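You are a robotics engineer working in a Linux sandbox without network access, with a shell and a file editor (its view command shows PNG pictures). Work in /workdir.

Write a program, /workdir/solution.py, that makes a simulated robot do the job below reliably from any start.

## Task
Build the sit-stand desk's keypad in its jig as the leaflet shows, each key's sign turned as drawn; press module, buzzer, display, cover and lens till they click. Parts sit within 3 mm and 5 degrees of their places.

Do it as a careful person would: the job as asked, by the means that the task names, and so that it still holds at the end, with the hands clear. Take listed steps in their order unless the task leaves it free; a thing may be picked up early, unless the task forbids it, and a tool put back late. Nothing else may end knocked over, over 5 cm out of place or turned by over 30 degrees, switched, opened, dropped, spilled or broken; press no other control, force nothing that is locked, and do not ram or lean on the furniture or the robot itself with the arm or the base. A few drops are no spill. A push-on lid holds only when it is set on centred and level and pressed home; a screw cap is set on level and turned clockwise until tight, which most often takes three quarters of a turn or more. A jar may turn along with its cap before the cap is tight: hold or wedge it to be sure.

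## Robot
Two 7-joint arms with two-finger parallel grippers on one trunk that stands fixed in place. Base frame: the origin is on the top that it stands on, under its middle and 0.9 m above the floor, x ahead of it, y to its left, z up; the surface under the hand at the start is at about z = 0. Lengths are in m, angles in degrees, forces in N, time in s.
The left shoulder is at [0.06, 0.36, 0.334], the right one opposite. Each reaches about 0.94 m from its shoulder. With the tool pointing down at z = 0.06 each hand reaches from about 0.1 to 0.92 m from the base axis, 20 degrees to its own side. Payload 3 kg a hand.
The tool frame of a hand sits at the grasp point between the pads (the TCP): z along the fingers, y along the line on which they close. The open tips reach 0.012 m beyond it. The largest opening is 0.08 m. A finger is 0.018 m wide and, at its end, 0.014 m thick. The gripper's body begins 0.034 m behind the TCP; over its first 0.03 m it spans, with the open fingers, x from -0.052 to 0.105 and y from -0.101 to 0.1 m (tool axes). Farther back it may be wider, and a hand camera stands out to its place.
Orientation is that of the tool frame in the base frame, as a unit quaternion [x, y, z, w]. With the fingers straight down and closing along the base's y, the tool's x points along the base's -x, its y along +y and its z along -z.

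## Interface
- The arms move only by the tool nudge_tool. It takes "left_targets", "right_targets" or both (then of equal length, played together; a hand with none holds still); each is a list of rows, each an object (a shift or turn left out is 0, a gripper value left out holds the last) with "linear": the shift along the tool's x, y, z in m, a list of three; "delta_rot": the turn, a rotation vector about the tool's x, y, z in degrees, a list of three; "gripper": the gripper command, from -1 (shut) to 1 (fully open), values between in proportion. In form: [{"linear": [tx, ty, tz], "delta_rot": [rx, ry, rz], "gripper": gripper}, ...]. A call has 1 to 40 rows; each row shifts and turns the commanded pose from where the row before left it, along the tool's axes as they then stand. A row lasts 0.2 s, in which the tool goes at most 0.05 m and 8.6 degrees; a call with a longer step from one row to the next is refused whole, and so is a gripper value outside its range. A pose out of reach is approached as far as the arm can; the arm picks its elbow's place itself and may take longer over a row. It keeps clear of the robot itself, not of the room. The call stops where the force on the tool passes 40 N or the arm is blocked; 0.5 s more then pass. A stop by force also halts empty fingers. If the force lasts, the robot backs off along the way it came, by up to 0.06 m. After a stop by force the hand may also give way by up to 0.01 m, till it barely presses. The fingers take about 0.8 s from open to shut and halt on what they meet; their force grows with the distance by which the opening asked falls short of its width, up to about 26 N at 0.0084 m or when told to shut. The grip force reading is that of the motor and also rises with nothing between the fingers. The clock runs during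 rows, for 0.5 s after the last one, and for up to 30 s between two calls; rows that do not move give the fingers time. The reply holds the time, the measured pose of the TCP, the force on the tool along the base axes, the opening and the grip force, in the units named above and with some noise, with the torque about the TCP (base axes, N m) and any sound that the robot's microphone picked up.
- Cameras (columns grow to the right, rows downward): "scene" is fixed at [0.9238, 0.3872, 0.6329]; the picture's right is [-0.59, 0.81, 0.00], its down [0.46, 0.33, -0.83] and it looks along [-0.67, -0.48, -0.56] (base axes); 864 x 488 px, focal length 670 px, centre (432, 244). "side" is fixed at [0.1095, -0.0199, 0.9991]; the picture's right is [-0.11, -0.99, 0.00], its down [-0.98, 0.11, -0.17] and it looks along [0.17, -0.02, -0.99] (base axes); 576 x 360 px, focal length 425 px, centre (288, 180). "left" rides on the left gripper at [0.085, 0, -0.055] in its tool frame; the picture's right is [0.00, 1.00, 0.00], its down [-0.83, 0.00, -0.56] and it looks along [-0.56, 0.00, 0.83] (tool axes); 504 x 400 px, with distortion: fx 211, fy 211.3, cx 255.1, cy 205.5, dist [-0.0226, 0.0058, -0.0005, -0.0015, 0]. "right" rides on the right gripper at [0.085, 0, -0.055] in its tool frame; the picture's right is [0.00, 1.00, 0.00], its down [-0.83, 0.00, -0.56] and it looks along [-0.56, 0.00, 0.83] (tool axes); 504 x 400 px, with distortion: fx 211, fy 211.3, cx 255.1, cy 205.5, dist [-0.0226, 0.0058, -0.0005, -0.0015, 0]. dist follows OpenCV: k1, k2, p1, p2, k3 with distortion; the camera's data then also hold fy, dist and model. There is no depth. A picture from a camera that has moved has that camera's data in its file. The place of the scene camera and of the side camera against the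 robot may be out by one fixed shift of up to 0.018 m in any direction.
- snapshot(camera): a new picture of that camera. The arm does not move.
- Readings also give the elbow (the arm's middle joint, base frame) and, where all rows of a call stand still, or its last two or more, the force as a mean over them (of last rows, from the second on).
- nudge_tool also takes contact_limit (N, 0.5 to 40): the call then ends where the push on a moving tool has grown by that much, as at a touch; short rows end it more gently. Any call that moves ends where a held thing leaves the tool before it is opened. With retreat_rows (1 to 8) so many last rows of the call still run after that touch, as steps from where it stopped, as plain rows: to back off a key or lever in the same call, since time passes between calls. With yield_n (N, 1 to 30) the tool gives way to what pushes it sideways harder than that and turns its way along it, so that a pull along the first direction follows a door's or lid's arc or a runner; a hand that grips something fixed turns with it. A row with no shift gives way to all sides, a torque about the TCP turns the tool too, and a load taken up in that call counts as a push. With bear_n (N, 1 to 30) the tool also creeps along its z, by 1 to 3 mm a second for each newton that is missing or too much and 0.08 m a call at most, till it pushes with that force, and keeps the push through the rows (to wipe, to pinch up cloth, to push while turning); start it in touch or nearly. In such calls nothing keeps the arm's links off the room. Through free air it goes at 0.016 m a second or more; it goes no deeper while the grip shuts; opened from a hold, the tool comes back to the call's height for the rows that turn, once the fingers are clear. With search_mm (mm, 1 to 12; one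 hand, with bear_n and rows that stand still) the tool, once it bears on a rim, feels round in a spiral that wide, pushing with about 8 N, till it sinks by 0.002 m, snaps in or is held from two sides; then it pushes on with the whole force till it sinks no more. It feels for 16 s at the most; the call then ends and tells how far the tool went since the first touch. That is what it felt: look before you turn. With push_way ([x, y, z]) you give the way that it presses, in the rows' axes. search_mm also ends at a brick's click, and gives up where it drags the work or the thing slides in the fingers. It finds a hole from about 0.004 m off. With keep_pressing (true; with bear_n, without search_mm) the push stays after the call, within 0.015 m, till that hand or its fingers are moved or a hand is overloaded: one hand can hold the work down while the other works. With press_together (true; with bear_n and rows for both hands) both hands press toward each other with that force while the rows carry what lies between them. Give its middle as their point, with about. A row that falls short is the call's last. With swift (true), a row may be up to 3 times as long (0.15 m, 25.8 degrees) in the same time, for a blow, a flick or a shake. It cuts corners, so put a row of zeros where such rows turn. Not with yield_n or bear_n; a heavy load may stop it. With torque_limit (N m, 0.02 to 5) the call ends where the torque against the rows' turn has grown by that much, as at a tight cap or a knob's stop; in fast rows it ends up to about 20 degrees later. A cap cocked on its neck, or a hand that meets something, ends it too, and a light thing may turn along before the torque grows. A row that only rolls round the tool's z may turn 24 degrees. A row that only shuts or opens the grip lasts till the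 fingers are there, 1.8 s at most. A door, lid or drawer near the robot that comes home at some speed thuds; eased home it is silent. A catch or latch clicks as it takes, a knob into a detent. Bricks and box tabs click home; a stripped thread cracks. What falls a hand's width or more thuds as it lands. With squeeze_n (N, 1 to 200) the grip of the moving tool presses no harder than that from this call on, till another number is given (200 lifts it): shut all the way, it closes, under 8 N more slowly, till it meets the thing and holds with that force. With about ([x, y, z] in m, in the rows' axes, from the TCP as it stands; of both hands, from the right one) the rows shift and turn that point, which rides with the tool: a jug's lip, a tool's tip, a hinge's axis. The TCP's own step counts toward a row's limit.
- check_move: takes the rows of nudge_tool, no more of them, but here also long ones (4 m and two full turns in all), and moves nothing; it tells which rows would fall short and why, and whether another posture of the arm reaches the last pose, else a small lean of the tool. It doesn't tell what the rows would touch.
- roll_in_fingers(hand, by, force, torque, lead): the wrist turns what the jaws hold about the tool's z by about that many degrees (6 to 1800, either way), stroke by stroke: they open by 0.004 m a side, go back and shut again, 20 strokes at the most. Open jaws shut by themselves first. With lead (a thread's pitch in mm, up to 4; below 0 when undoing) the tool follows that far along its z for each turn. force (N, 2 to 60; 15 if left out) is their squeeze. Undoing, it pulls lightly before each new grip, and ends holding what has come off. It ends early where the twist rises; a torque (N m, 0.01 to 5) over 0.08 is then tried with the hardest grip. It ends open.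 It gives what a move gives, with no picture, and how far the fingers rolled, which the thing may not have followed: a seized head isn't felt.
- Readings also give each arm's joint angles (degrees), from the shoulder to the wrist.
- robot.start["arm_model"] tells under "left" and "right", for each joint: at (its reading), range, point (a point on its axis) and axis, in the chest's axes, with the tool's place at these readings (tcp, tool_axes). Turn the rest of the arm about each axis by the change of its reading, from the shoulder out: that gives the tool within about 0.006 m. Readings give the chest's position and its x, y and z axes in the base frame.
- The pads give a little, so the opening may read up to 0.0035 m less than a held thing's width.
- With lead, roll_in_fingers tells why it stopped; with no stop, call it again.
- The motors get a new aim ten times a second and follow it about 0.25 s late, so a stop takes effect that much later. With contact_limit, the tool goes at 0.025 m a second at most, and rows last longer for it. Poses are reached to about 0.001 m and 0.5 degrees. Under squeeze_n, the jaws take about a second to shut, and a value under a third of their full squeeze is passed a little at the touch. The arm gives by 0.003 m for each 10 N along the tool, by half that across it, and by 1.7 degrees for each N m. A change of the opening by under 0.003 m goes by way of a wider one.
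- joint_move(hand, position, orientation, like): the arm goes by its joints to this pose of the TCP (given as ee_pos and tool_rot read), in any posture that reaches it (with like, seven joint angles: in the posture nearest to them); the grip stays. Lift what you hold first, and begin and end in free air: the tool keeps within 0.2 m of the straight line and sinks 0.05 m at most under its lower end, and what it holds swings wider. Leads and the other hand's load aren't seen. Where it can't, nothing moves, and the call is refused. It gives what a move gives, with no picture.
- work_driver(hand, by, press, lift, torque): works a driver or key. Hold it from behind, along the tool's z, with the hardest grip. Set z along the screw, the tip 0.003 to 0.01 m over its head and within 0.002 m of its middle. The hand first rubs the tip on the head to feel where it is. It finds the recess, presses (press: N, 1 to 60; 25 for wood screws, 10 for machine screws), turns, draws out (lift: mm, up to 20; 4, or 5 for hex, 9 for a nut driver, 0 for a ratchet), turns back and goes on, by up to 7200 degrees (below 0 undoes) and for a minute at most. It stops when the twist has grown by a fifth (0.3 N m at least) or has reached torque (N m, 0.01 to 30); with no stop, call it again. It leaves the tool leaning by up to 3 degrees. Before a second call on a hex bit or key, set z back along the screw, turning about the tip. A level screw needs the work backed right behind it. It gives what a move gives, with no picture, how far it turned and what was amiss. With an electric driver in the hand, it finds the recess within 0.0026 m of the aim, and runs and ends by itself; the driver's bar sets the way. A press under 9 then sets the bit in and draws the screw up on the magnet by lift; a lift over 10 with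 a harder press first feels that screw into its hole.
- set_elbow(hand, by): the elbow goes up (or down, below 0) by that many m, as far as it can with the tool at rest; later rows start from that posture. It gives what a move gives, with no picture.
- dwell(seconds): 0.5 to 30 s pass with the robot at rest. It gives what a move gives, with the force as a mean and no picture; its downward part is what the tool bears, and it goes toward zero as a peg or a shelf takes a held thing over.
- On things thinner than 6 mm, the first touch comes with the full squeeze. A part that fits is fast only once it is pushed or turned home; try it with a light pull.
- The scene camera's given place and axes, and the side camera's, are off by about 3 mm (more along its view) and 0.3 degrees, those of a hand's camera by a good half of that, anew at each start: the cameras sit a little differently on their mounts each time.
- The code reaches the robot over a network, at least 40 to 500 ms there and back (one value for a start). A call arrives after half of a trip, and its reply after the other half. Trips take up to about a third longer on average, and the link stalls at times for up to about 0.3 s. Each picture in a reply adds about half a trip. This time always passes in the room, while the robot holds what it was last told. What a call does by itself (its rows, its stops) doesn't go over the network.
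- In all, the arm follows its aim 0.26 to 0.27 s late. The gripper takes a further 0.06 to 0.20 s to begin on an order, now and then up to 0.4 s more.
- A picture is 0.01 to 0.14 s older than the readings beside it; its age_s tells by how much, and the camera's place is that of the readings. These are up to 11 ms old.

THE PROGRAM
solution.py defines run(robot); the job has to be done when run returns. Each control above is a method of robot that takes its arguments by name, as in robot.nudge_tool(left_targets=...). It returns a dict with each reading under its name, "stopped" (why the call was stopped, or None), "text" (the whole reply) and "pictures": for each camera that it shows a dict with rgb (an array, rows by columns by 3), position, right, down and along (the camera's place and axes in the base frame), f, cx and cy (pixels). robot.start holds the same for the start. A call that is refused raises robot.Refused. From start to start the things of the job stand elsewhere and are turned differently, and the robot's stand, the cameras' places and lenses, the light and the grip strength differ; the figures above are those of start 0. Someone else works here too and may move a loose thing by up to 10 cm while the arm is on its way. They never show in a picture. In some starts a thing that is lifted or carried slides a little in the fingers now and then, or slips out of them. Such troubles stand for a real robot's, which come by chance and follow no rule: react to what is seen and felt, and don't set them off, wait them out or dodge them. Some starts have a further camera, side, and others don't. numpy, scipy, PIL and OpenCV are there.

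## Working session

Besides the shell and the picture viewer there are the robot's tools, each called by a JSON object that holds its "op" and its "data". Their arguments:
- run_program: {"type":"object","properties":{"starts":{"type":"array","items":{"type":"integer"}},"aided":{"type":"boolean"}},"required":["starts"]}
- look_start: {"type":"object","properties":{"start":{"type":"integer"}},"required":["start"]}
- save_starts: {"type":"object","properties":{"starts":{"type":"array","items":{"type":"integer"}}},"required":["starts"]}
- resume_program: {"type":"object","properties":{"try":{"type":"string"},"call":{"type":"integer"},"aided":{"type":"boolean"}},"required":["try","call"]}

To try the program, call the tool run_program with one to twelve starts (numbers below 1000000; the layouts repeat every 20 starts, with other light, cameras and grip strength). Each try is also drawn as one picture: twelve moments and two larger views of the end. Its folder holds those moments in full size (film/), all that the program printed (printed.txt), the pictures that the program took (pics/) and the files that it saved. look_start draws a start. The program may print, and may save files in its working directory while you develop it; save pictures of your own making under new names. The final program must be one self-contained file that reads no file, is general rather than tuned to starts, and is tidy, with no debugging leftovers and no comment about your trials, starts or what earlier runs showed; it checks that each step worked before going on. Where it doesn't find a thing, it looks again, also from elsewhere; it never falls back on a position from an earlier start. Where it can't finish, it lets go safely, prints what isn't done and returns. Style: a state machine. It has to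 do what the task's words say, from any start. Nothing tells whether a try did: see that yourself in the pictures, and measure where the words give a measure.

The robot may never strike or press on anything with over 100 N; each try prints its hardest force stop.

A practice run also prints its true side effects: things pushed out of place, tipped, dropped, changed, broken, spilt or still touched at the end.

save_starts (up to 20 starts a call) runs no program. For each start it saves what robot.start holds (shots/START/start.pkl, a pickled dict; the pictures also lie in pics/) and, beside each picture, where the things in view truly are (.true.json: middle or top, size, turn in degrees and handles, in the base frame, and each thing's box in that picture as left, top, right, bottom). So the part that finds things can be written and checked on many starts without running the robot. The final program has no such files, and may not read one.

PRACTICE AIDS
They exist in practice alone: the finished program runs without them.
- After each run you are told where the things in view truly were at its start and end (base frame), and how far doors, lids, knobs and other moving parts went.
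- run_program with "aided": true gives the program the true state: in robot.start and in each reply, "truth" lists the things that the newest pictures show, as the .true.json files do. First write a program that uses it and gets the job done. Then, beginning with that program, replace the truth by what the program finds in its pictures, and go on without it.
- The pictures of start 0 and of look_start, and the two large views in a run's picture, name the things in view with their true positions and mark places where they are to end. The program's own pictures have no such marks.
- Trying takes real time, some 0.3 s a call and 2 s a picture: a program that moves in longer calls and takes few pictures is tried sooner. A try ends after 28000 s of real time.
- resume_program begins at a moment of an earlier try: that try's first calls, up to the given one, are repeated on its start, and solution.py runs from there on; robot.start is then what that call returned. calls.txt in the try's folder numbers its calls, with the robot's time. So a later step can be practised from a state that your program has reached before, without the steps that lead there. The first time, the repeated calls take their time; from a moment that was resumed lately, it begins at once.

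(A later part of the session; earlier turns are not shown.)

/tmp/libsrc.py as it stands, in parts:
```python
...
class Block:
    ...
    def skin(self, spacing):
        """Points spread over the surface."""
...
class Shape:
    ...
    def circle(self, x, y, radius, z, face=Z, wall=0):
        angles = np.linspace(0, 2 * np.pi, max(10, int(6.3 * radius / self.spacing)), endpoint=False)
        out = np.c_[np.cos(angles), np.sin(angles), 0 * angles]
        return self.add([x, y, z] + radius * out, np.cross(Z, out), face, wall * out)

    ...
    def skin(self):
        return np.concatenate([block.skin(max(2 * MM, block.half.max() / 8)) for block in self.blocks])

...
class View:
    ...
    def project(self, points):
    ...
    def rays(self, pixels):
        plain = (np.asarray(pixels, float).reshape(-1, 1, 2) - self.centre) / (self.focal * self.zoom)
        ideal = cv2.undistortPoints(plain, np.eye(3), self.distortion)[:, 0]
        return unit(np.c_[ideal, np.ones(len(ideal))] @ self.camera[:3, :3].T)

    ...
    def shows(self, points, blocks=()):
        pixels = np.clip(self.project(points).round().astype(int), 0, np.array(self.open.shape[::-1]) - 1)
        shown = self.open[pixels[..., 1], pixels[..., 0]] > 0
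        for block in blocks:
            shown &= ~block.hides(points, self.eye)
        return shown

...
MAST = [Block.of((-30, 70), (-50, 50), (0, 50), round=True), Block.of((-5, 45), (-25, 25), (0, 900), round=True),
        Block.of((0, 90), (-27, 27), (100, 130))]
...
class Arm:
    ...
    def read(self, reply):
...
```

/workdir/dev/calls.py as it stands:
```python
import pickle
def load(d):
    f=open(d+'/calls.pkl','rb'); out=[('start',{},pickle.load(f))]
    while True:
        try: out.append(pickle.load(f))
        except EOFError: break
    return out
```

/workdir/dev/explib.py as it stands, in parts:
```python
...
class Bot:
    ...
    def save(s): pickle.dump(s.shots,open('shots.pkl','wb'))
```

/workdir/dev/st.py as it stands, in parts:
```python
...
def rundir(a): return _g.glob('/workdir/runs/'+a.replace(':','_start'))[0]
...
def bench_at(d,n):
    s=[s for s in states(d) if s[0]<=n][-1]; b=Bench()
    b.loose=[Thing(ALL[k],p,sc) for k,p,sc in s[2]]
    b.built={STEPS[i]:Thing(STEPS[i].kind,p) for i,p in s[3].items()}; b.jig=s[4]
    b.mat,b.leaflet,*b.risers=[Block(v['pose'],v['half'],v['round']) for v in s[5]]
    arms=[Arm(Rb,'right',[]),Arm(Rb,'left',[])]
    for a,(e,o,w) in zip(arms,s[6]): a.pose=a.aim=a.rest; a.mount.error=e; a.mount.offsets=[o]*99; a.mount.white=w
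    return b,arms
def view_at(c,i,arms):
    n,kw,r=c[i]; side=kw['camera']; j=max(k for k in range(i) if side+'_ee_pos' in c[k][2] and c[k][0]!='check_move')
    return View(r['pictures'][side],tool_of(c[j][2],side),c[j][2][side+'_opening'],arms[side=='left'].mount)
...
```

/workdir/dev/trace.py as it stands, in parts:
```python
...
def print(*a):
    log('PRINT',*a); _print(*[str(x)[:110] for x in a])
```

View /workdir/runs/037_start96/film.png

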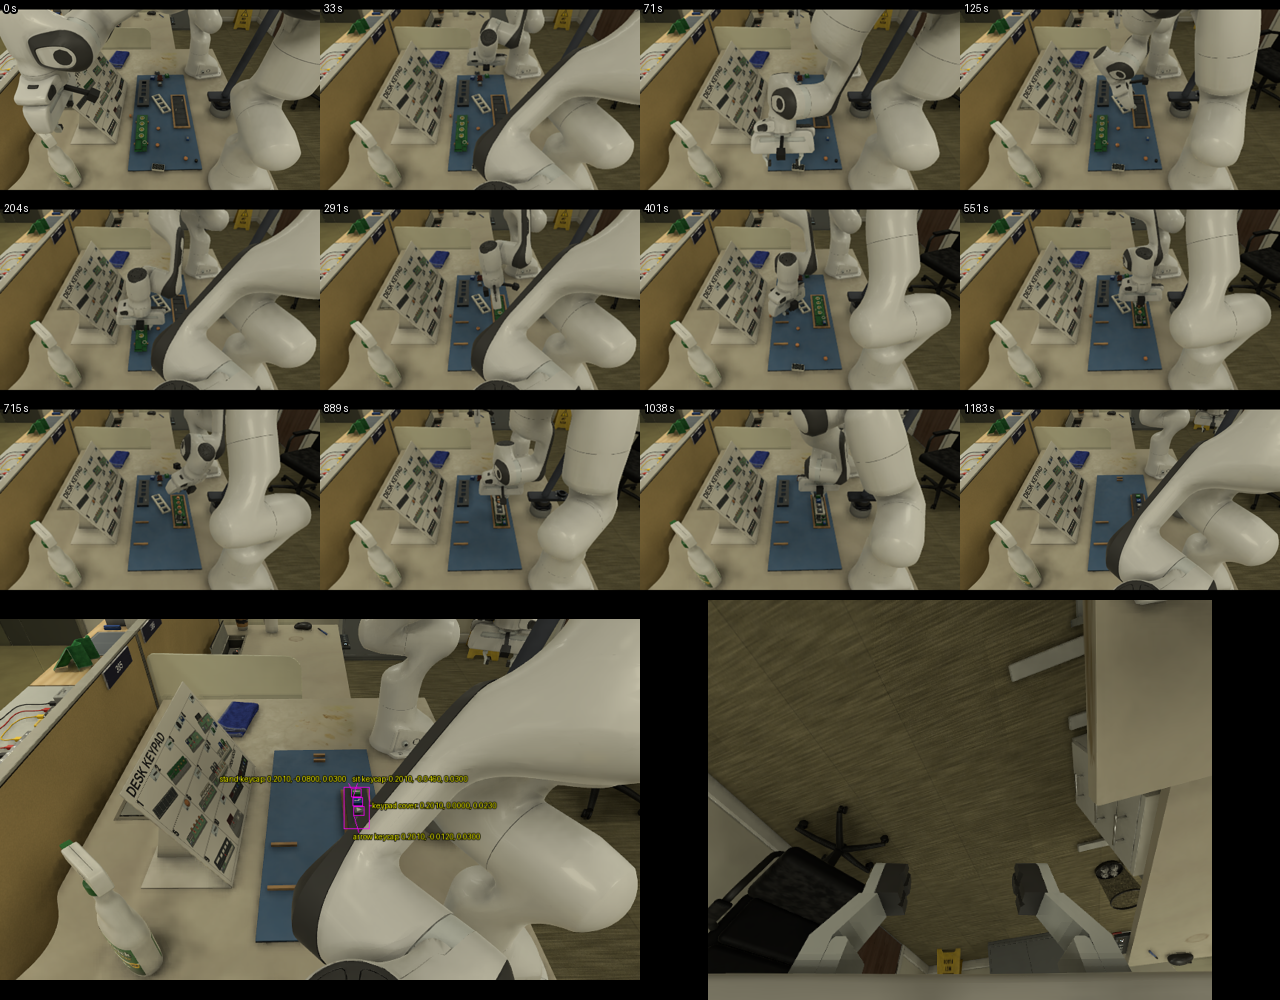

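```bash
cd /workdir; cat src/a_geometry.py src/b_shapes.py
```

```text
import itertools
import re
from collections import Counter
from dataclasses import dataclass, field
from enum import Enum, auto
from functools import cache, cached_property

import cv2
import numpy as np
from scipy.optimize import differential_evolution
from scipy.spatial.transform import Rotation

MM = 0.001
X, Y, Z = np.eye(3)


# ---------------------------------------------------------------- geometry

def unit(v):
    return v / (np.linalg.norm(v, axis=-1, keepdims=True) + 1e-12)


def turn(axis, degrees=1.0):
    """Rotation matrix about an axis; with one argument, from a rotation vector in degrees."""
    return Rotation.from_rotvec(np.asarray(axis, float) * degrees, degrees=True).as_matrix()


def turn_of(rotation):
    return Rotation.from_matrix(rotation).as_rotvec(degrees=True)


def wrap(degrees, period=360.0):
    return (degrees + period / 2) % period - period / 2


def angle_between(a, b):
    return float(np.degrees(np.arccos(np.clip(unit(a) @ unit(b), -1, 1))))


def swing(a, b):
    """Rotation vector (degrees) of the shortest turn from direction a to direction b."""
    return unit(np.cross(a, b)) * angle_between(a, b)


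def make_pose(position=(0, 0, 0), rotation=None):
    pose = np.eye(4)
    pose[:3, 3] = position
    if rotation is not None:
        pose[:3, :3] = rotation
    return pose


def flat_pose(position, yaw):
    return make_pose(position, turn(Z, yaw))


def inverse(pose):
    return make_pose(-pose[:3, :3].T @ pose[:3, 3], pose[:3, :3].T)


def apply(pose, points):
    return np.asarray(points) @ pose[:3, :3].T + pose[:3, 3]


def shifted(pose, shift):
    return make_pose(pose[:3, 3] + shift, pose[:3, :3])


def yaw_of(pose):
    return float(np.degrees(np.arctan2(pose[1, 0] - pose[0, 1], pose[0, 0] + pose[1, 1])))


def tilt_of(pose):
    return angle_between(pose[:3, 2], Z)


def gap_between(a, b):
    """Distance and angle between two poses."""
    return (float(np.linalg.norm(a[:3, 3] - b[:3, 3])),
            float(np.linalg.norm(turn_of(a[:3, :3].T @ b[:3, :3]))))


@dataclass
class Block:
    """A solid box, or a cylinder along its z."""
    pose: np.ndarray
    half: np.ndarray
    round: bool = False

    @staticmethod
    def of(x, y, z, round=False):
        """From three (low, high) ranges in mm."""
        ranges = np.sort(np.array([x, y, z], float)) * MM
        return Block(make_pose(ranges.mean(1)), np.ptp(ranges, axis=1) / 2, round)

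    def at(self, pose, grow=0.0):
        return Block(pose @ self.pose, self.half + grow, self.round)

    @cached_property
    def bounds(self):
        reach = np.abs(self.pose[:3, :3]) @ self.half
        return self.pose[:3, 3] - reach, self.pose[:3, 3] + reach

    def distance(self, points):
        """Distance from the surface, below zero inside."""
        local = np.abs(apply(inverse(self.pose), points))
        beyond = local - self.half
        if self.round:
            beyond = np.c_[np.hypot(local[:, 0], local[:, 1]) - self.half[0], beyond[:, 2]]
        return np.linalg.norm(np.maximum(beyond, 0), axis=1) + np.minimum(beyond.max(1), 0)

    def hides(self, points, eye):
        """Which of the points the block hides from the eye."""
        to_local = inverse(self.pose)
        start = apply(to_local, points)
        way = apply(to_local, eye) - start + 1e-12
        a, b = (-self.half - start) / way, (self.half - start) / way
        enter, leave = np.minimum(a, b).max(1), np.maximum(a, b).min(1)
        if self.round:
            length = (way[:, :2] ** 2).sum(1)
            nearest = -(start[:, :2] * way[:, :2]).sum(1) / length
            miss = ((start[:, :2] + nearest[:, None] * way[:, :2]) ** 2).sum(1)
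            chord = np.sqrt(np.maximum(self.half[0] ** 2 - miss, 0) / length)
            enter, leave = np.maximum(enter, nearest - chord), np.minimum(leave, nearest + chord)
        return np.maximum(enter, 0) < np.minimum(leave, 1)

    def skin(self, spacing):
        """Points spread over the surface."""
        ticks = [np.linspace(-1, 1, 2 * int(np.ceil(h / spacing)) + 1) for h in self.half]
        grid = np.stack(np.meshgrid(*ticks), -1).reshape(-1, 3)
        grid = grid[(np.abs(grid) > 1 - 1e-9).any(1)]
        if self.round:
            grid[:, :2] = unit(grid[:, :2]) * np.abs(grid[:, :2]).max(1, keepdims=True)
        return apply(self.pose, grid * self.half)


# ---------------------------------------------------------------- the parts and the leaflet's steps

class Shape:
    """A rigid thing as a camera sees it: points along its edges, and the solids that hide them.

    Measures are given in mm. An edge point shows when either of its two normals faces the camera.
    """

    def __init__(self, spacing):
        self.spacing = spacing
        self.edges = np.zeros((0, 4, 3))
        self.blocks = []

    def add(self, points, tangents, first, second):
        rows = np.stack(np.broadcast_arrays(np.asarray(points) * MM, tangents, first, second), 1)
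        self.edges = np.concatenate([self.edges, rows])
        return self

    def line(self, a, b, first=Z, second=Z):
        a, b = np.array(a, float), np.array(b, float)
        count = max(1, int(np.linalg.norm(b - a) / self.spacing))
        along = (np.arange(count)[:, None] + 1) / (count + 1)
        return self.add(a + (b - a) * along, unit(b - a), first, second)

    def polygon(self, corners, z):
        for a, b in zip(corners, corners[1:] + corners[:1]):
            self.line((*a, z), (*b, z))
        return self

    def rect(self, x, y, length, width, z, face=Z, wall=0):
        """A level rectangle. It shows with its face, or with its wall (1 outer, -1 inner)."""
        centre, half = np.array([x, y, z], float), np.array([length, width, 0]) / 2
        for out, along in ((X, Y), (Y, X), (-X, Y), (-Y, X)):
            middle = centre + out * half
            self.line(middle - along * half, middle + along * half, face, wall * out)
        return self

    def circle(self, x, y, radius, z, face=Z, wall=0):
        angles = np.linspace(0, 2 * np.pi, max(10, int(6.3 * radius / self.spacing)), endpoint=False)
        out = np.c_[np.cos(angles), np.sin(angles), 0 * angles]
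        return self.add([x, y, z] + radius * out, np.cross(Z, out), face, wall * out)

    def solid(self, length, width, low, high, round=False, at=(0, 0)):
        self.blocks.append(Block.of((at[0] - length / 2, at[0] + length / 2),
                                    (at[1] - width / 2, at[1] + width / 2), (low, high), round))
        return self

    def box(self, length, width, low, high, foot=True):
        self.rect(0, 0, length, width, high, Z, 1).solid(length, width, low, high)
        if foot:
            self.rect(0, 0, length, width, low, -Z, 1)
        if high - low > 3:
            for i, j in itertools.product((-1, 1), repeat=2):
                corner = (i * length / 2, j * width / 2)
                self.line((*corner, low), (*corner, high), i * X, j * Y)
        return self

    def drum(self, radius, low, high, foot=True):
        self.circle(0, 0, radius, high, Z, 1).solid(2 * radius, 2 * radius, low, high, round=True)
        return self.circle(0, 0, radius, low, -Z, 1) if foot else self

    @cached_property
    def skin(self):
        return np.concatenate([block.skin(max(2 * MM, block.half.max() / 8)) for block in self.blocks])

    @cached_property
    def centre(self):
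        return (self.skin.min(0) + self.skin.max(0)) / 2

    @cached_property
    def size(self):
        return np.ptp(self.skin, axis=0)

    def blocks_at(self, pose, grow=0.0):
        return [block.at(pose, grow) for block in self.blocks]

    def turned(self, pose, rotation):
        """The pose after a turn about the shape's centre, given in the shape's own axes."""
        return pose @ make_pose(self.centre - rotation @ self.centre, rotation)

    def resting(self, place, rotation, level):
        """The pose in which the shape rests on a level, with its centre over a place."""
        position = np.r_[place[:2], 0] - rotation @ self.centre
        position[2] = level - (self.skin @ rotation[2]).min()
        return make_pose(position, rotation)

    def seen_from(self, eye):
        """The edge points that show from an eye in the shape's own frame, and their tangents."""
        to_eye = unit(eye - self.edges[:, 0])
        facing = np.einsum('nij,nj->ni', self.edges[:, 2:], to_eye).max(1) > 0.15
        points, tangents = self.edges[facing, 0], self.edges[facing, 1]
        for block in self.blocks:
            way, radius = eye - block.pose[:3, 3], block.half[0]
            if block.round and block.half[2] > 2 * MM and np.hypot(*way[:2]) > 0.4 * np.linalg.norm(way):
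                angles = np.arctan2(way[1], way[0]) + np.array([-1, 1]) * np.arccos(radius / np.hypot(*way[:2]))
                sides = [[radius * np.cos(a), radius * np.sin(a), z * block.half[2]]
                         for a in angles for z in np.linspace(-0.7, 0.7, 5)]
                points = np.r_[points, apply(block.pose, sides)]
                tangents = np.r_[tangents, np.tile(Z, (len(sides), 1))]
        shown = np.ones(len(points), bool)
        for block in self.blocks:
            shown &= ~block.at(np.eye(4), -0.3 * MM).hides(points, eye)
        return points[shown], tangents[shown]


# Places on the keypad in mm: x runs from the display's end to the keys' end, y to the rear.
KEYS_X = (-22, 12, 46, 80)
PINS = ((-5, 18.5), (63, -18.5))
DISPLAY_AT, MODULE_AT, BUZZER_AT, FRAME_AT = (-68, 10.4), (-89, -14.4), (-57, -14.4), (29, 0)
NEITHER = np.zeros(3)


def jig_shape():
    """The wooden jig with the keypad's shell in it; its origin is level with the wood's top."""
    shape = Shape(5).solid(227.2, 75.2, -7, 0).rect(0, 0, 211.2, 59.2, 0)
    shape.rect(0, 0, 227.2, 75.2, 0, NEITHER, -1).rect(0, 0, 227.2, 75.2, 0, NEITHER, 1)
    for pin in PINS:
        shape.solid(4, 4, 0, 8, round=True, at=pin)
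    return shape


def board_shape():
    shape = Shape(2.5).solid(202, 50, 0, 1.6).rect(0, 0, 201.6, 49.8, 1.6, NEITHER, -1)
    for x in KEYS_X:
        shape.circle(x, 0, 10.56, 3.7, NEITHER, -1).circle(x, 0, 8.44, 3.7, NEITHER, 1).circle(x, 0, 6.1, 1.9)
    shape.circle(*BUZZER_AT, 8.0, 3.7, NEITHER, -1).circle(*BUZZER_AT, 6.3, 3.7, NEITHER, 1)
    for x, y in PINS:
        shape.circle(x, y, 2.6, 1.6)
    return shape


def frame_shape():
    shape = Shape(3).box(134.8, 46, 0, 10.5)
    for z, face in ((10.5, Z), (0, -Z)):
        for x in KEYS_X:
            shape.rect(x - FRAME_AT[0], 0, 26.75, 26.75, z, face)
        for x, y in PINS:
            shape.circle(x - FRAME_AT[0], y, 2.5, z, face)
    return shape


def cover_shape():
    shape = Shape(3).box(209.7, 58, 0, 13.7).rect(*DISPLAY_AT, 43.8, 22.2, 13.7)
    for x in KEYS_X:
        shape.rect(x, 0, 23.7, 23.7, 13.7)
    return shape


def key_shape(sign, head=None):
    shape = Shape(1.6).box(21.6, 21.6, 4.1, 15.6, foot=False).box(26.1, 26.1, 0, 4.1)
    shape.rect(0, 0, 18, 18, 0, -Z).polygon(sign, 15.6)
    return shape.circle(*head, 15.6) if head else shape


@dataclass(eq=False)
class Kind:
    """A kind of part. The fingers hold it by the first solid of its shape."""
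    name: str
    shape: Shape
    colour: tuple           # logarithms of red / green, blue / green and brightness, against the table
    tips: float = 0         # mm from the part's bottom up to the fingertips
    period: int = 360       # degrees after which it is the same again; 0 if it is round

    @property
    def body(self):
        return self.shape.blocks[0]

    @cached_property
    def sides(self):
        """Points over the faces that the pads may touch."""
        return self.body.skin(max(0.8 * MM, self.body.half.max() / 25))

    @property
    def small(self):
        return self.shape.size[0] < 0.06


GREY = (-0.09, 0.14)
MAT_COLOUR = (-0.31, 0.38, -0.5)
JIG = Kind('jig', jig_shape(), (*GREY, -0.95))
BOARD = Kind('circuit board', board_shape(), (-0.65, -0.38, -0.75), tips=-1)
MODULE = Kind('radio module', Shape(1.2).box(17.8, 11.8, 0, 8.4).rect(0, 0, 11.9, 9, 9.5).solid(12, 9, 8, 9.5),
              (-0.5, 0.7, -0.6), tips=3.5, period=180)
BUZZER = Kind('buzzer', Shape(1.0).drum(5.7, 0, 9.4).circle(0, 0, 1.2, 9.4), (-0.03, 0.04, -1.3),
              tips=3.5, period=0)
DISPLAY = Kind('display', Shape(2).box(45.8, 23.9, 0, 10).rect(0, 0, 43.5, 21.6, 10), (-0.04, 0.02, -1.0),
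               tips=3.5, period=180)
DOME = Kind('key dome', Shape(1.0).drum(7.9, 0, 7.2).drum(5.4, 7.2, 9.6, foot=False), (0.31, -0.28, -0.1),
            tips=3, period=0)
FRAME = Kind('key frame', frame_shape(), (-0.03, 0.03, 0.15), tips=3.5, period=180)
ARROW = Kind('arrow key', key_shape([(0, 6.6), (7.2, -5.6), (-7.2, -5.6)]), (*GREY, -0.55), tips=8)
SIT = Kind('sit key', key_shape([(-3.6, 2.7), (-0.9, 2.7), (-0.9, -1.7), (4.6, -1.9), (4.8, -8.7), (2.1, -8.7),
                                 (2.1, -4.5), (-3.4, -4.3)], (-2, 6, 2.6)), (-0.6, 0.72, -0.7), tips=8)
STAND = Kind('stand key', key_shape([(-2.9, 3.9), (2.9, 3.9), (2.8, -9.3), (-2.8, -9.3)], (0, 6.9, 2.55)),
             (-0.88, -0.47, -0.8), tips=8)
COVER = Kind('cover', cover_shape(), (*GREY, -0.85), tips=5)
LENS = Kind('lens', Shape(2).box(49.4, 26.6, 2.9, 4.9).solid(43, 21, 0, 2.9), (0.74, -0.04, -1.3),
            tips=1.8, period=180)


@dataclass(eq=False)
class Step:
    """One part's place on the keypad, in mm from the middle of the board's underside."""
    kind: Kind
    at: tuple
    seat: float             # height of the part's bottom when it is home
    entry: float            # how far above that it first meets its guides
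    guide: Kind             # the part that it is lined up with
    yaw: float = 0
    clicks: bool = False
    floor: float = 0        # height, over the seat, of what lies under the fingertips

    @property
    def pose(self):
        return flat_pose(np.array([*self.at, self.seat]) * MM, self.yaw)


STEPS = [
    Step(BOARD, (0, 0), 0, 12, JIG, floor=1.3),
    Step(MODULE, MODULE_AT, 1.6, 3, BOARD, clicks=True),
    Step(BUZZER, BUZZER_AT, 1.6, 3, BOARD, clicks=True),
    Step(DISPLAY, DISPLAY_AT, 1.6, 3, BOARD, clicks=True),
    *[Step(DOME, (x, 0), 1.6, 3, BOARD) for x in KEYS_X],
    Step(FRAME, FRAME_AT, 1.6, 11, BOARD),
    Step(ARROW, (KEYS_X[0], 0), 7.1, 5, FRAME),
    Step(ARROW, (KEYS_X[1], 0), 7.1, 5, FRAME, yaw=180),
    Step(SIT, (KEYS_X[2], 0), 7.1, 5, FRAME),
    Step(STAND, (KEYS_X[3], 0), 7.1, 5, FRAME),
    Step(COVER, (0, 0), 1.6, 10, FRAME, clicks=True),
    Step(LENS, DISPLAY_AT, 12.4, 3, COVER, clicks=True, floor=2.9),
]

# Heights as the arms read them.
TABLE_TOP, MAT_TOP, JIG_TOP, BOARD_SEAT = 0.5 * MM, 9.0 * MM, 16.0 * MM, 15.2 * MM

# The board and the lens are laid out on two risers each.
RISER = 8 * MM
RISERS = {kind: [Block.of((x - 4, x + 4), (-half, half), (-8, 0)) for x in (-apart, apart)]
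          for kind, apart, half in ((BOARD, 57, 30), (LENS, 13, 17))}

# A bar between two key holes: its place along the part, and its width.
BARS = {COVER: (-5 * MM, 10.3 * MM), FRAME: (0, 7.25 * MM)}
```

```bash
cd /workdir; cat src/c_vision.py src/d_search.py
```

```text
# ---------------------------------------------------------------- pictures and edge fitting

CAMERA = make_pose((0.085, 0, -0.055), turn(Y, -34.25) @ turn(Z, 90))
FULL_OPENING = 0.08
TIP = 12 * MM


def finger_blocks(opening):
    """The two fingers in the tool frame."""
    inner = opening / MM / 2
    return [Block.of((-wide, wide), (side * (inner + near), side * (inner + far)), span)
            for wide, near, far, span in ((9, 0, 14, (-7, 12)), (10, 6, 21, (-18, -3)), (11, 8, 28, (-34, -18)))
            for side in (-1, 1)]


@dataclass
class Mount:
    """What is known of one hand camera's errors."""
    error: np.ndarray = field(default_factory=lambda: np.zeros(7))      # shift, turn and scale in its own frame
    offsets: list = field(default_factory=list)                         # its stated places against the tool's
    white: np.ndarray = field(default_factory=lambda: np.ones(3))       # the table's colour in its pictures

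    def balance(self, views):
        pixels = np.concatenate([view.rgb[:250:5, ::5].reshape(-1, 3) for view in views])
        by_blue = pixels[np.argsort(pixels[:, 2] / (pixels[:, 0] + 1))]
        self.white = np.median(by_blue[len(pixels) // 12:len(pixels) // 3], axis=0)


def likeness(rgb, colour):
    """From 0 to 1: how much white-balanced pixels look like a colour, in shade or with some gloss."""
    rgb = np.maximum(rgb, 0) + 0.02
    hue = np.stack([np.log(rgb[..., 0] / rgb[..., 1]), np.log(rgb[..., 2] / rgb[..., 1])], -1)
    strength = np.hypot(*colour[:2])
    along = np.array(colour[:2]) / strength
    return np.exp(-((hue @ along - strength) / (0.08 + 0.35 * strength)) ** 2
                  - ((hue @ [-along[1], along[0]]) / (0.07 + 0.15 * strength)) ** 2
                  - ((np.log(rgb.mean(-1)) - colour[2]) / 0.8) ** 2)


def grain_of(rgb, faint):
    """Each spot's edge direction as a doubled angle, with a strength that levels off at 1."""
    tone = np.log(np.maximum(rgb, 0) + 0.1).astype(np.float32)
    slope = cv2.Sobel(tone, -1, 1, 0, scale=1 / 8) + 1j * cv2.Sobel(tone, -1, 0, 1, scale=1 / 8)
    doubled = (slope ** 2).sum(-1)
    doubled /= np.abs(doubled) + faint ** 2
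    return np.stack([doubled.real, doubled.imag], -1)


class View:
    """One picture of a hand camera, with the pose of the tool that carried it."""

    def __init__(self, picture, tool, opening, mount):
        self.rgb = cv2.GaussianBlur(np.asarray(picture['rgb'], np.float32), (0, 0), 0.5)
        axes = Rotation.from_matrix(np.c_[picture['right'], picture['down'], picture['along']])
        self.stated = make_pose(picture['position'], axes.as_matrix())
        self.focal = np.array([picture['f'], picture.get('fy', picture['f'])])
        self.centre = np.array([picture['cx'], picture['cy']])
        self.distortion = np.array(picture.get('dist', np.zeros(5)), float)
        self.mount = mount
        mount.offsets.append(self.stated[:3, 3] - (tool @ CAMERA)[:3, 3])
        self.remount()
        self.open = np.zeros(self.rgb.shape[:2], np.uint8)
        self.open[4:-4, 4:-4] = 1
        for block in [*finger_blocks(opening), Block.of((-24, 22), (-102, 102), (-60, -34))]:
            outline = self.project(block.at(self.tool, 1.0 * MM).skin(0.03))
            cv2.fillConvexPoly(self.open, cv2.convexHull(outline.round().astype(np.int32)), 0)

    def remount(self):
        """Takes over what the mount knows by now."""
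        error, nominal = self.mount.error, shifted(self.stated, -np.median(self.mount.offsets, axis=0))
        self.tool = nominal @ inverse(CAMERA)
        self.camera = nominal @ make_pose(error[:3], turn(error[3:6]))
        self.eye = self.camera[:3, 3]
        self.zoom = 1 + error[6]

    @cached_property
    def grain(self):
        return grain_of(self.rgb / self.mount.white, 0.12)

    def project(self, points):
        local = (np.asarray(points) - self.eye) @ self.camera[:3, :3]
        depth = np.maximum(local[..., 2], 1e-3)
        x, y = np.clip(local[..., 0] / depth, -3, 3), np.clip(local[..., 1] / depth, -3, 3)
        k1, k2, p1, p2, k3 = self.distortion
        r2 = np.minimum(x * x + y * y, 3)
        radial = 1 + r2 * (k1 + r2 * (k2 + r2 * k3))
        bent = np.stack([x * radial + 2 * p1 * x * y + p2 * (r2 + 2 * x * x),
                         y * radial + p1 * (r2 + 2 * y * y) + 2 * p2 * x * y], -1)
        return bent * self.focal * self.zoom + self.centre

    def rays(self, pixels):
        plain = (np.asarray(pixels, float).reshape(-1, 1, 2) - self.centre) / (self.focal * self.zoom)
        ideal = cv2.undistortPoints(plain, np.eye(3), self.distortion)[:, 0]
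        return unit(np.c_[ideal, np.ones(len(ideal))] @ self.camera[:3, :3].T)

    def sample(self, pixels):
        pixels = np.asarray(pixels, np.float32)
        return cv2.remap(self.rgb, pixels[..., 0], pixels[..., 1], cv2.INTER_CUBIC, None, cv2.BORDER_REPLICATE)

    def colours(self, points):
        pixels = self.project(points if points.ndim == 3 else points[None])
        return self.sample(pixels).reshape(points.shape) / self.mount.white

    def shows(self, points, blocks=()):
        pixels = np.clip(self.project(points).round().astype(int), 0, np.array(self.open.shape[::-1]) - 1)
        shown = self.open[pixels[..., 1], pixels[..., 0]] > 0
        for block in blocks:
            shown &= ~block.hides(points, self.eye)
        return shown

    def outline(self, shape, pose, blocks):
        """A shape's edge points that show in the picture, their pixels and the way the edges run there."""
        points, tangents = shape.seen_from(apply(inverse(pose), self.eye))
        shown = self.shows(apply(pose, points), blocks)
        pixels = self.project(apply(pose, points[shown]))
        return points[shown], pixels, unit(self.project(apply(pose, (points + 1e-4 * tangents)[shown])) - pixels)

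    def find_edges(self, pixels, along, reach):
        """Looks across each model edge: where the picture's edge lies, its normal and its strength."""
        normals = np.c_[-along[:, 1], along[:, 0]]
        steps = np.arange(-reach - 1, reach + 1.01, 0.25)
        across = pixels[:, None] + normals[:, None] * steps[:, None]
        profile = sum(self.sample(across + k * along[:, None]) for k in (-1, 0, 1)) / 3
        slope = np.linalg.norm(profile[:, 4:] - profile[:, :-4], axis=2)
        before, middle, after = slope[:, :-2], slope[:, 1:-1], slope[:, 2:]
        steps = steps[3:-3]
        peaks = np.where((middle > before) & (middle >= after), middle, 0)
        best = np.arange(len(pixels)), (np.sqrt(peaks) * np.exp(-(steps / reach) ** 2)).argmax(1)
        bend = np.minimum(before[best] - 2 * middle[best] + after[best], -1e-6)
        offsets = steps[best[1]] + 0.25 * np.clip(0.5 * (before[best] - after[best]) / bend, -1, 1)
        return pixels + normals * offsets[:, None], normals, peaks[best]


@dataclass
class Fit:
    pose: np.ndarray
    score: float
    count: int

    @property
    def evidence(self):
        """Grows with each edge point that is found and falls with each one that is missing."""
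        return self.count * (self.score - 0.3)


def slide(shape, start, views, reach, blocks=(), axes=(X, Y)):
    """Tries all shifts along two axes up to a reach, for where the pictures' edges run most like the shape's."""
    centre = apply(start, shape.centre)
    step = min(np.linalg.norm(view.eye - centre) / view.focal[0] for view in views)
    ticks = np.linspace(-reach, reach, 2 * int(reach / step) + 1)
    shifts = np.stack(np.meshgrid(ticks, ticks), -1).reshape(-1, 2) @ axes
    total, count = np.zeros(len(shifts)), 0
    for view in views:
        _, pixels, along = view.outline(shape, start, blocks)
        if len(pixels):
            moved = pixels + (view.project(centre + shifts) - view.project(centre))[:, None]
            doubled = -(along @ [1, 1j]) ** 2
            grain = cv2.remap(view.grain, moved.astype(np.float32), None, cv2.INTER_LINEAR)
            total += grain.reshape(len(shifts), -1) @ np.c_[doubled.real, doubled.imag].ravel()
            count += len(pixels)
    return Fit(shifted(start, shifts[total.argmax()]), total.max() / max(count, 1), count)


def fit_shape(shape, start, views, freedom, reaches=(5, 3, 2, 1.5), blocks=(), axes=np.eye(3), mount=None):
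    """Moves a shape until its edges lie on the pictures' edges.

    freedom holds how far it may plausibly be from start: three shifts (mm) and three turns
    (degrees) along axes. If mount is given, the camera's mount is fitted too.
    The score is the share of the edge points that found a clear edge right under them;
    it is less if those of one direction found none.
    """
    scale = np.r_[np.array(freedom[:3]) * MM, freedom[3:]]
    if mount is not None:
        scale = np.r_[scale, [3 * MM] * 3, [0.3] * 3, 0.002]
        first_error = mount.error
    pivot = apply(start, shape.centre)

    def pose_for(state):
        change = state * scale
        if mount is not None:
            mount.error = first_error + change[6:]
            for view in views:
                view.remount()
        rotation = turn(axes @ change[3:6])
        return make_pose(pivot - rotation @ pivot + axes @ change[:3], rotation) @ start

    def misses(state):
        pose = pose_for(state)
        return np.concatenate([((view.project(apply(pose, points)) - found) * normals).sum(1)
                               for view, points, found, normals in matches])

    state = np.zeros(len(scale))
    for reach in reaches:
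        pose, matches, strengths = pose_for(state), [], []
        for view in views:
            points, pixels, along = view.outline(shape, pose, blocks)
            if len(points):
                found, normals, strength = view.find_edges(pixels, along, reach)
                matches.append((view, points, found, normals))
                strengths.append(strength)
        if not matches:
            return Fit(pose, 0.0, 0)
        trust = np.clip((np.concatenate(strengths) - 2) / 8, 0, 1)
        miss = misses(state)
        slopes = np.stack([(misses(state + step) - miss) / 1e-3 for step in 1e-3 * np.eye(len(state))], 1)
        change = np.zeros(len(state))
        for width in (reach / 2, reach / 3, reach / 4, reach / 4):
            weights = trust / (1 + ((miss + slopes @ change) / width) ** 2) / (2 * width) ** 2
            weighted = slopes.T * weights
            change = -np.linalg.solve(weighted @ slopes + np.eye(len(state)), weighted @ miss + state)
        state = state + change
    found = trust * np.exp(-(misses(state) / 0.8) ** 2)
    ways = (np.concatenate([match[3] for match in matches]) @ [[1, 0.7, 0, -0.7], [0, 0.7, 1, 0.7]]) ** 4
    weakest = ((found @ ways + 1) / (ways.sum(0) + 1)).min()
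    return Fit(pose_for(state), float(min(found.mean(), weakest + 0.25)), len(found))


# ---------------------------------------------------------------- finding things in pictures

CUBE_TURNS = Rotation.create_group('O').as_matrix().round()
LEAFLET_SIZE = (420, 320)


@dataclass(eq=False)
class Thing:
    kind: Kind
    pose: np.ndarray
    score: float = 0.0
    tint: float = 0.0       # how well it has shown its colour so far; glare may hide it in a later picture

    @property
    def centre(self):
        return apply(self.pose, self.kind.shape.centre)

    def blocks(self, grow=0.0):
        return self.kind.shape.blocks_at(self.pose, grow)

    def distance_to(self, other):
        points = np.r_[apply(self.pose, self.kind.shape.skin), [self.centre]]
        return min(block.distance(points).min() for block in other.blocks())

    def overlaps(self, other):
        return min(self.distance_to(other), other.distance_to(self)) < -2.5 * MM


class TopView:
    """Pictures laid flat on one level; each spot comes from the picture that sees it most steeply."""
    CELL = 1.5 * MM
    FLATTEST = 0.55

    def __init__(self, views, level, around=None, reach=0.22):
        middles = np.array([view.eye[:2] for view in views] if around is None else [around[:2]])
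        self.level = level
        self.low = np.maximum(middles.min(0) - reach, (0.06, -0.57))
        high = np.minimum(middles.max(0) + reach, (0.6, 0.57))
        xs, ys = (np.arange(a, b, self.CELL) for a, b in zip(self.low, high))
        points = np.stack(np.broadcast_arrays(xs[None], ys[:, None], level), -1)
        self.rgb = np.ones(points.shape, np.float32)
        self.grain = np.zeros((*points.shape[:2], 2), np.float32)
        self.eyes = np.zeros(points.shape) + Z
        steepest = np.full(points.shape[:2], self.FLATTEST)
        for view in views:
            shown = cv2.erode(view.shows(points).astype(np.uint8), np.ones((3, 3)))
            steep = shown * unit(view.eye - points)[..., 2]
            rgb, better = view.colours(points).astype(np.float32), steep > steepest
            self.rgb[better], self.eyes[better], steepest[better] = rgb[better], view.eye, steep[better]
            self.grain[better] = grain_of(rgb, 0.1)[better]
        self.grain = cv2.GaussianBlur(self.grain, (0, 0), 0.7)
        self.seen = steepest > self.FLATTEST

    def place(self, cells):
        return self.low + np.asarray(cells) * self.CELL

    def match(self, shape, rotation):
        """For each spot, how well the shape's outline fits with its centre there."""
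        points, tangents = shape.seen_from(shape.centre + rotation.T @ [0.02, 0.02, 1])
        cells = np.round((points - shape.centre) @ rotation[:2].T / self.CELL).astype(int)
        doubled = -(tangents @ rotation[:2].T @ [1, 1j]) ** 2
        reach = np.abs(cells).max(0)
        stencil = np.zeros(2 * reach[::-1] + 1, complex)
        np.add.at(stencil, tuple((cells + reach).T[::-1]), doubled / np.abs(doubled).sum())
        return sum(cv2.filter2D(self.grain[..., i], -1, part.astype(np.float32), borderType=cv2.BORDER_CONSTANT)
                   for i, part in enumerate((stencil.real, stencil.imag)))

    def candidates(self, kind, rest, count, taken=()):
        """The likeliest sightings (eye, point, rotation) of a thing that lies with one of its sides up."""
        size, upright = np.abs(rest) @ kind.shape.size, rest[2, 2] > 0.5
        if not kind.small:
            period = kind.period
        elif upright and abs(size[0] - size[1]) < MM:
            period = 90 if kind.period else 1
        else:
            period = 180
        yaws = np.arange(0, period, min(15, 0.4 / size[:2].max()))
        matches = np.array([self.match(kind.shape, turn(Z, yaw) @ rest) for yaw in yaws])
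        width = int(size[:2].min() / self.CELL) | 1
        colour = cv2.blur(cv2.dilate(likeness(self.rgb, kind.colour).astype(np.float32), np.ones((5, 5))), (width, width))
        score = matches.max(0) * np.sqrt(np.clip(colour / 0.5, 0.1, 1))
        for block in taken:
            outline = (block.skin(0.01)[:, :2] - self.low) / self.CELL
            cv2.fillConvexPoly(score, cv2.convexHull(outline.round().astype(np.int32)), 0)
        peaks = np.argwhere((score == cv2.dilate(score, np.ones((width, width)))) & (score > 0.08))
        peaks = sorted(peaks, key=lambda cell: -score[tuple(cell)])[:count]
        doubts = (0, 90) if not upright and abs(size[0] - size[1]) < 3 * MM else (0,)
        return [(self.eyes[row, column], np.r_[self.place((column, row)), self.level],
                 turn(Z, yaws[matches[:, row, column].argmax()] + more) @ rest)
                for row, column in peaks for more in doubts]


def locate_mat(views):
    top = TopView(views, MAT_TOP)
    mask = ((likeness(top.rgb, MAT_COLOUR) > 0.4) & top.seen).astype(np.uint8)
    _, labels, stats, _ = cv2.connectedComponentsWithStats(cv2.morphologyEx(mask, cv2.MORPH_OPEN, np.ones((5, 5))))
    large = 1 + np.flatnonzero(stats[1:, cv2.CC_STAT_AREA] * top.CELL ** 2 > 0.04 ** 2)
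    if not len(large):
        return None
    centre, size, yaw = cv2.minAreaRect(np.argwhere(np.isin(labels, large))[:, ::-1].astype(np.float32))
    return Block(flat_pose([*top.place(centre), MAT_TOP - 1], yaw), np.r_[(np.array(size) + 2.5) * top.CELL / 2, 1])


def locate_leaflet(first, second):
    """The leaflet's stand as a block behind its printed face, from two pictures of it."""
    sift = cv2.SIFT_create(contrastThreshold=0.015)
    (spots1, marks1), (spots2, marks2) = (
        sift.detectAndCompute(cv2.cvtColor(view.rgb, cv2.COLOR_RGB2GRAY).astype(np.uint8), view.open)
        for view in (first, second))
    pairs = [a for a, b in cv2.BFMatcher().knnMatch(marks1, marks2, k=2) if a.distance < 0.85 * b.distance]
    rays1 = first.rays([spots1[pair.queryIdx].pt for pair in pairs])
    rays2 = second.rays([spots2[pair.trainIdx].pt for pair in pairs])
    across, base = np.cross(rays1, rays2), second.eye - first.eye
    lengths = (np.cross(base, rays2) * across).sum(1) / ((across ** 2).sum(1) + 1e-12)
    points = first.eye + rays1 * lengths[:, None]
    points = points[(np.abs(unit(across) @ base) < 3 * MM) & (lengths > 0) & (lengths < 0.7) & (points[:, 2] > 0.03)]
    if len(points) < 12:
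        return None
    triples = points[np.random.default_rng(0).integers(len(points), size=(500, 3))]
    normals = unit(np.cross(triples[:, 1] - triples[:, 0], triples[:, 2] - triples[:, 0]))
    near = np.abs(normals @ points.T - (normals * triples[:, 0]).sum(1, keepdims=True)) < 3 * MM
    face = points[near[(near.sum(1) * (np.abs(normals[:, 0]) > 0.5)).argmax()]]
    if len(face) < 12:
        return None
    normal = np.linalg.svd(face - face.mean(0))[2][2]
    normal *= np.sign(normal[0])
    sideways = unit(np.cross(Z, normal))
    pose = make_pose(face.mean(0), np.c_[normal, sideways, np.cross(normal, sideways)])
    span = apply(inverse(pose), face)[:, 1] / MM
    foot = -pose[2, 3] / pose[2, 2] / MM
    width, height = LEAFLET_SIZE
    return Block.of((0, 100), (span.max() - width, span.min() + width), (foot, foot + height)).at(pose)


def rests_of(kind):
    """The ways in which a thing can lie, the flat one first."""
    if not kind.small:
        return [np.eye(3)]
    square = abs(kind.shape.size[0] - kind.shape.size[1]) < MM
    return [np.eye(3), turn(X, 90)] + ([] if square else [turn(Y, 90)])


@cache
def lookalikes(kind):
    """The turns that leave a thing's rough outline as it is, but not the thing itself."""
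    found = []
    for rotation in sorted(CUBE_TURNS, key=lambda r: -np.trace(r) - 10 * r[2, 2]):
        same_outline = abs(rotation[2, 2]) == 1 and np.allclose(np.abs(rotation) @ kind.shape.size, kind.shape.size)
        is_new = all((other.T @ rotation)[2, 2] < 1 or wrap(yaw_of(other.T @ rotation), kind.period or 90)
                     for other in found)
        if same_outline and is_new and (rotation[2, 2] > 0 or kind.small or kind is FRAME):
            found.append(rotation)
    return found


def colour_share(kind, pose, views, blocks=()):
    """From 0 to 1: how well the better half of a thing's surface shows its colour."""
    points = apply(pose, kind.body.at(np.eye(4), -min(1.2 * MM, kind.body.half.min())).skin(kind.body.half.max() / 4))
    shares = []
    for view in views:
        shown = points[view.shows(points, blocks)]
        if len(shown) > 5:
            values = np.sort(likeness(view.colours(shown), kind.colour))
            shares.append(values[len(values) // 2:].mean())
    return max(shares, default=0.0)


def best_views(point, views, count=3):
    shown = [view for view in views if view.shows(point + 5 * MM * np.array([X, -X, Y, -Y])).all()]
    return sorted(shown, key=lambda view: np.linalg.norm(view.eye - point))[:count]


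def lies_flat(pose):
    return np.abs(pose[2, :3]).max() > 0.999


def as_thing(kind, fit, views, blocks, tint):
    """The thing that a fit stands for, with a score that also goes by its colour."""
    tint = max(tint, colour_share(kind, fit.pose, views, blocks))
    return Thing(kind, fit.pose, fit.score * min(1.0, 0.3 + 1.4 * tint), tint)


def recognise(kind, starts, views, blocks=(), reach=6 * MM, tint=0.0):
    """The thing of a kind that best explains the pictures near some rough poses."""
    shape = kind.shape
    slid = [slide(shape, shape.turned(start, rotation), views, reach, blocks)
            for start in starts for rotation in lookalikes(kind)]
    fits = [fit_shape(shape, rough.pose, views,
                      (2, 2, 0.2, 0.02, 0.02, 6) if lies_flat(rough.pose) else (2, 2, 1.5, 6, 6, 6), (3, 2, 1.5), blocks)
            for rough in sorted(slid, key=lambda fit: -fit.evidence)[:6]]
    fit = max(fits, key=lambda fit: fit.evidence * (1.1 if lies_flat(fit.pose) else 1))
    freer = fit_shape(shape, fit.pose, views, (1, 1, 1, 4, 4, 3), (2, 1.5), blocks)
    if freer.score > fit.score + 0.06:
        fit = freer
    return as_thing(kind, fit, views, blocks, tint)
```

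```bash
cd /workdir; cat > /tmp/m.py <<'E'
exec(open('/workdir/dev/st.py').read())
d=rundir('037:93'); c=load(d); b,arms=bench_at(d,528)
out=[]
for i,(n,kw,r) in enumerate(c):
    if n!='snapshot': continue
    v=view_at(c,i,arms)
    p=np.array([[0.06,0,0.115],[0.05,0,0.02]])
    if v.shows(p).all(): out.append((i,np.round(v.eye*1e3),np.round(v.project(p))))
for o in out: print(o[0],o[1],o[2].tolist())
E
python3 /tmp/m.py | head -40
```

```text
345 [297. 216. 214.] [[461.0, 339.0], [405.0, 271.0]]
498 [248. 120. 129.] [[404.0, 327.0], [356.0, 230.0]]
537 [ 99.  46. 177.] [[100.0, 75.0], [193.0, 140.0]]
541 [ 98. -54. 177.] [[435.0, 76.0], [327.0, 140.0]]
674 [ 97.  43. 176.] [[108.0, 78.0], [197.0, 141.0]]
678 [ 98. -59. 177.] [[450.0, 78.0], [334.0, 140.0]]
687 [ 97.  45. 177.] [[101.0, 78.0], [194.0, 140.0]]
691 [ 97. -55. 177.] [[438.0, 79.0], [328.0, 140.0]]
700 [ 97.  42. 180.] [[119.0, 84.0], [199.0, 142.0]]
704 [ 97. -58. 180.] [[439.0, 86.0], [330.0, 142.0]]
713 [ 99.  45. 177.] [[102.0, 74.0], [194.0, 139.0]]
717 [ 98. -55. 178.] [[435.0, 77.0], [328.0, 139.0]]
```

```bash
cd /workdir; cat > /tmp/m.py <<'E'
exec(open('/workdir/dev/st.py').read())
d=rundir('037:93'); c=load(d); b,arms=bench_at(d,528)
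ims=[]
for i in (345,498,537,541):
    v=view_at(c,i,arms); im=cv2.resize(np.clip(c[i][2]['pictures'][c[i][1]['camera']]['rgb'].astype(float)*1.5,0,255).astype(np.uint8),None,fx=1.4,fy=1.4)
    for bl,col in zip(MAST,((255,0,0),(0,255,0),(255,255,0))):
        for p in v.project(bl.skin(0.012)):
            cv2.circle(im,tuple((p*1.4).round().astype(int)),1,col,-1)
    ims.append(im)
from PIL import Image
Image.fromarray(np.vstack([np.hstack(ims[:2]),np.hstack(ims[2:])])).save('v/m.png')
E
python3 /tmp/m.py
```

```text
(no output)
```

View /workdir/v/m.png

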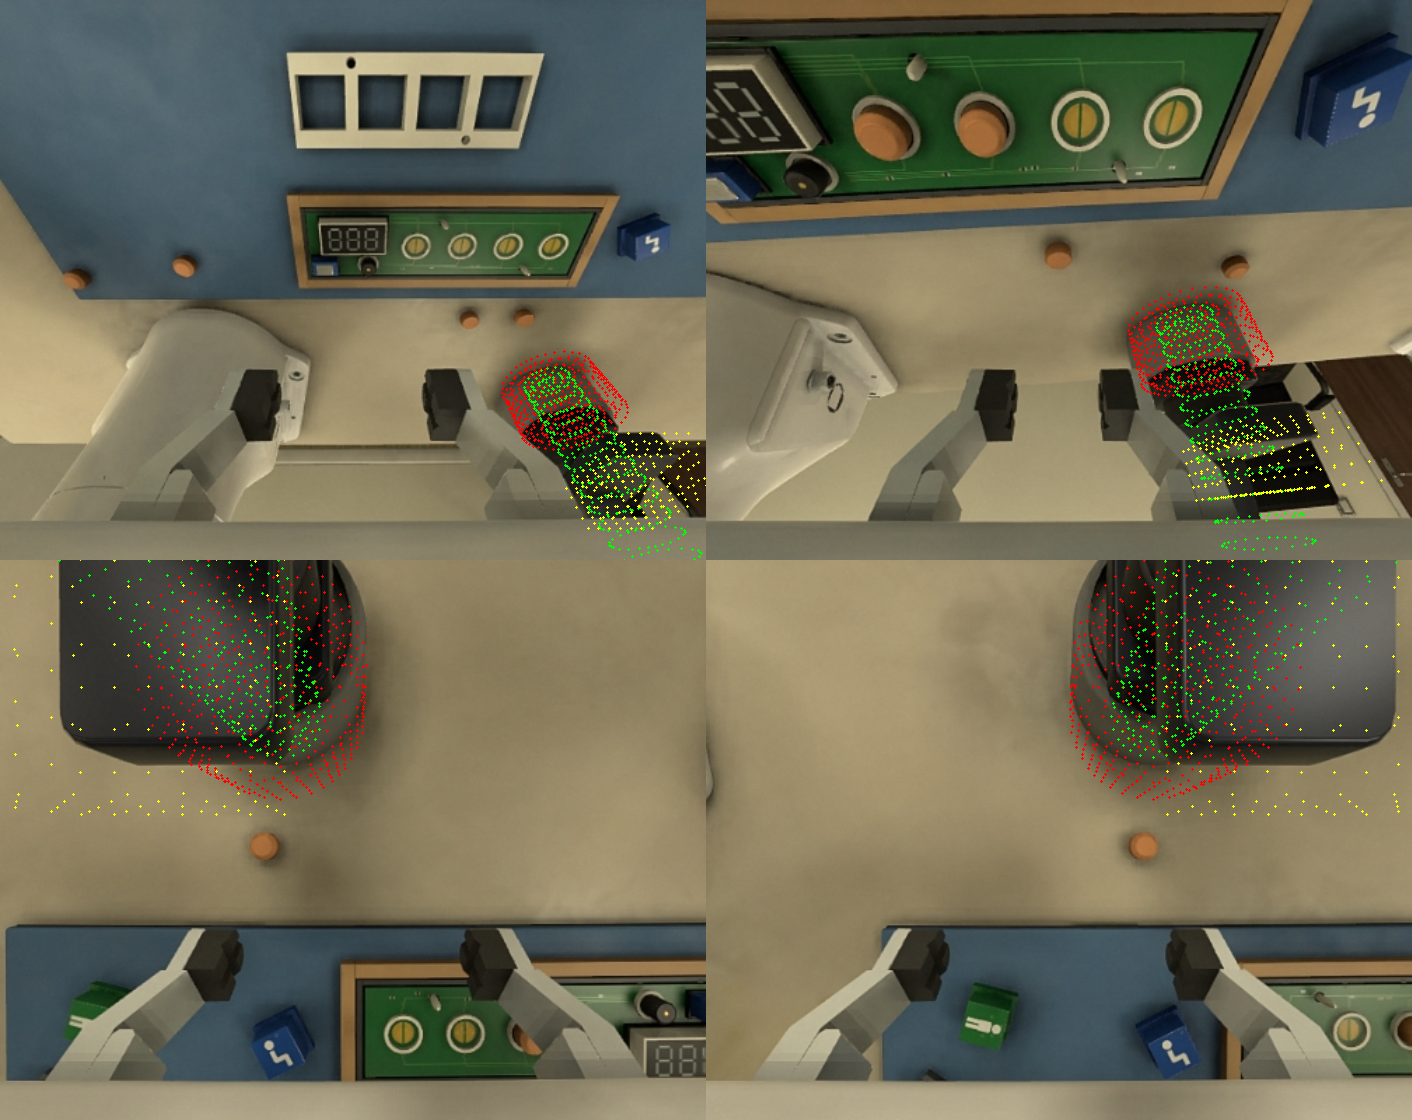

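```bash
cd /workdir; cat > /tmp/m.py <<'E'
exec(open('/workdir/dev/st.py').read())
from PIL import Image
d=rundir('037:93'); c=load(d); b,arms=bench_at(d,528)
V={i:view_at(c,i,arms) for i in (345,498,537,541)}
def tri(obs):
    A=np.zeros((3,3)); B=np.zeros(3)
    for i,p in obs:
        r=V[i].rays([p])[0]; M=np.eye(3)-np.outer(r,r); A+=M; B+=M@V[i].eye
    return np.round(np.linalg.solve(A,B)*1e3,1)
print(tri([(537,(195,128)),(541,(494,128))]), tri([(537,(43,127)),(541,(342,127))]))
ims=[]
for i,(x0,y0) in ((537,(20,0)),(541,(250,0)),(498,(270,190)),(345,(250,200))):
    im=np.clip(c[i][2]['pictures'][c[i][1]['camera']]['rgb'].astype(float)/255,0,1)**0.5*255
    im=cv2.resize(im.astype(np.uint8)[y0:y0+200,x0:x0+250],None,fx=3,fy=3,interpolation=cv2.INTER_CUBIC)
    ims.append(cv2.copyMakeBorder(im,0,600-im.shape[0],0,750-im.shape[1],0))
Image.fromarray(np.vstack([np.hstack(ims[:2]),np.hstack(ims[2:])])).save('v/m.png')
E
python3 /tmp/m.py
```

```text
[ 73.1  26.3 107.9] [ 72.5 -25.1 107.2]
```

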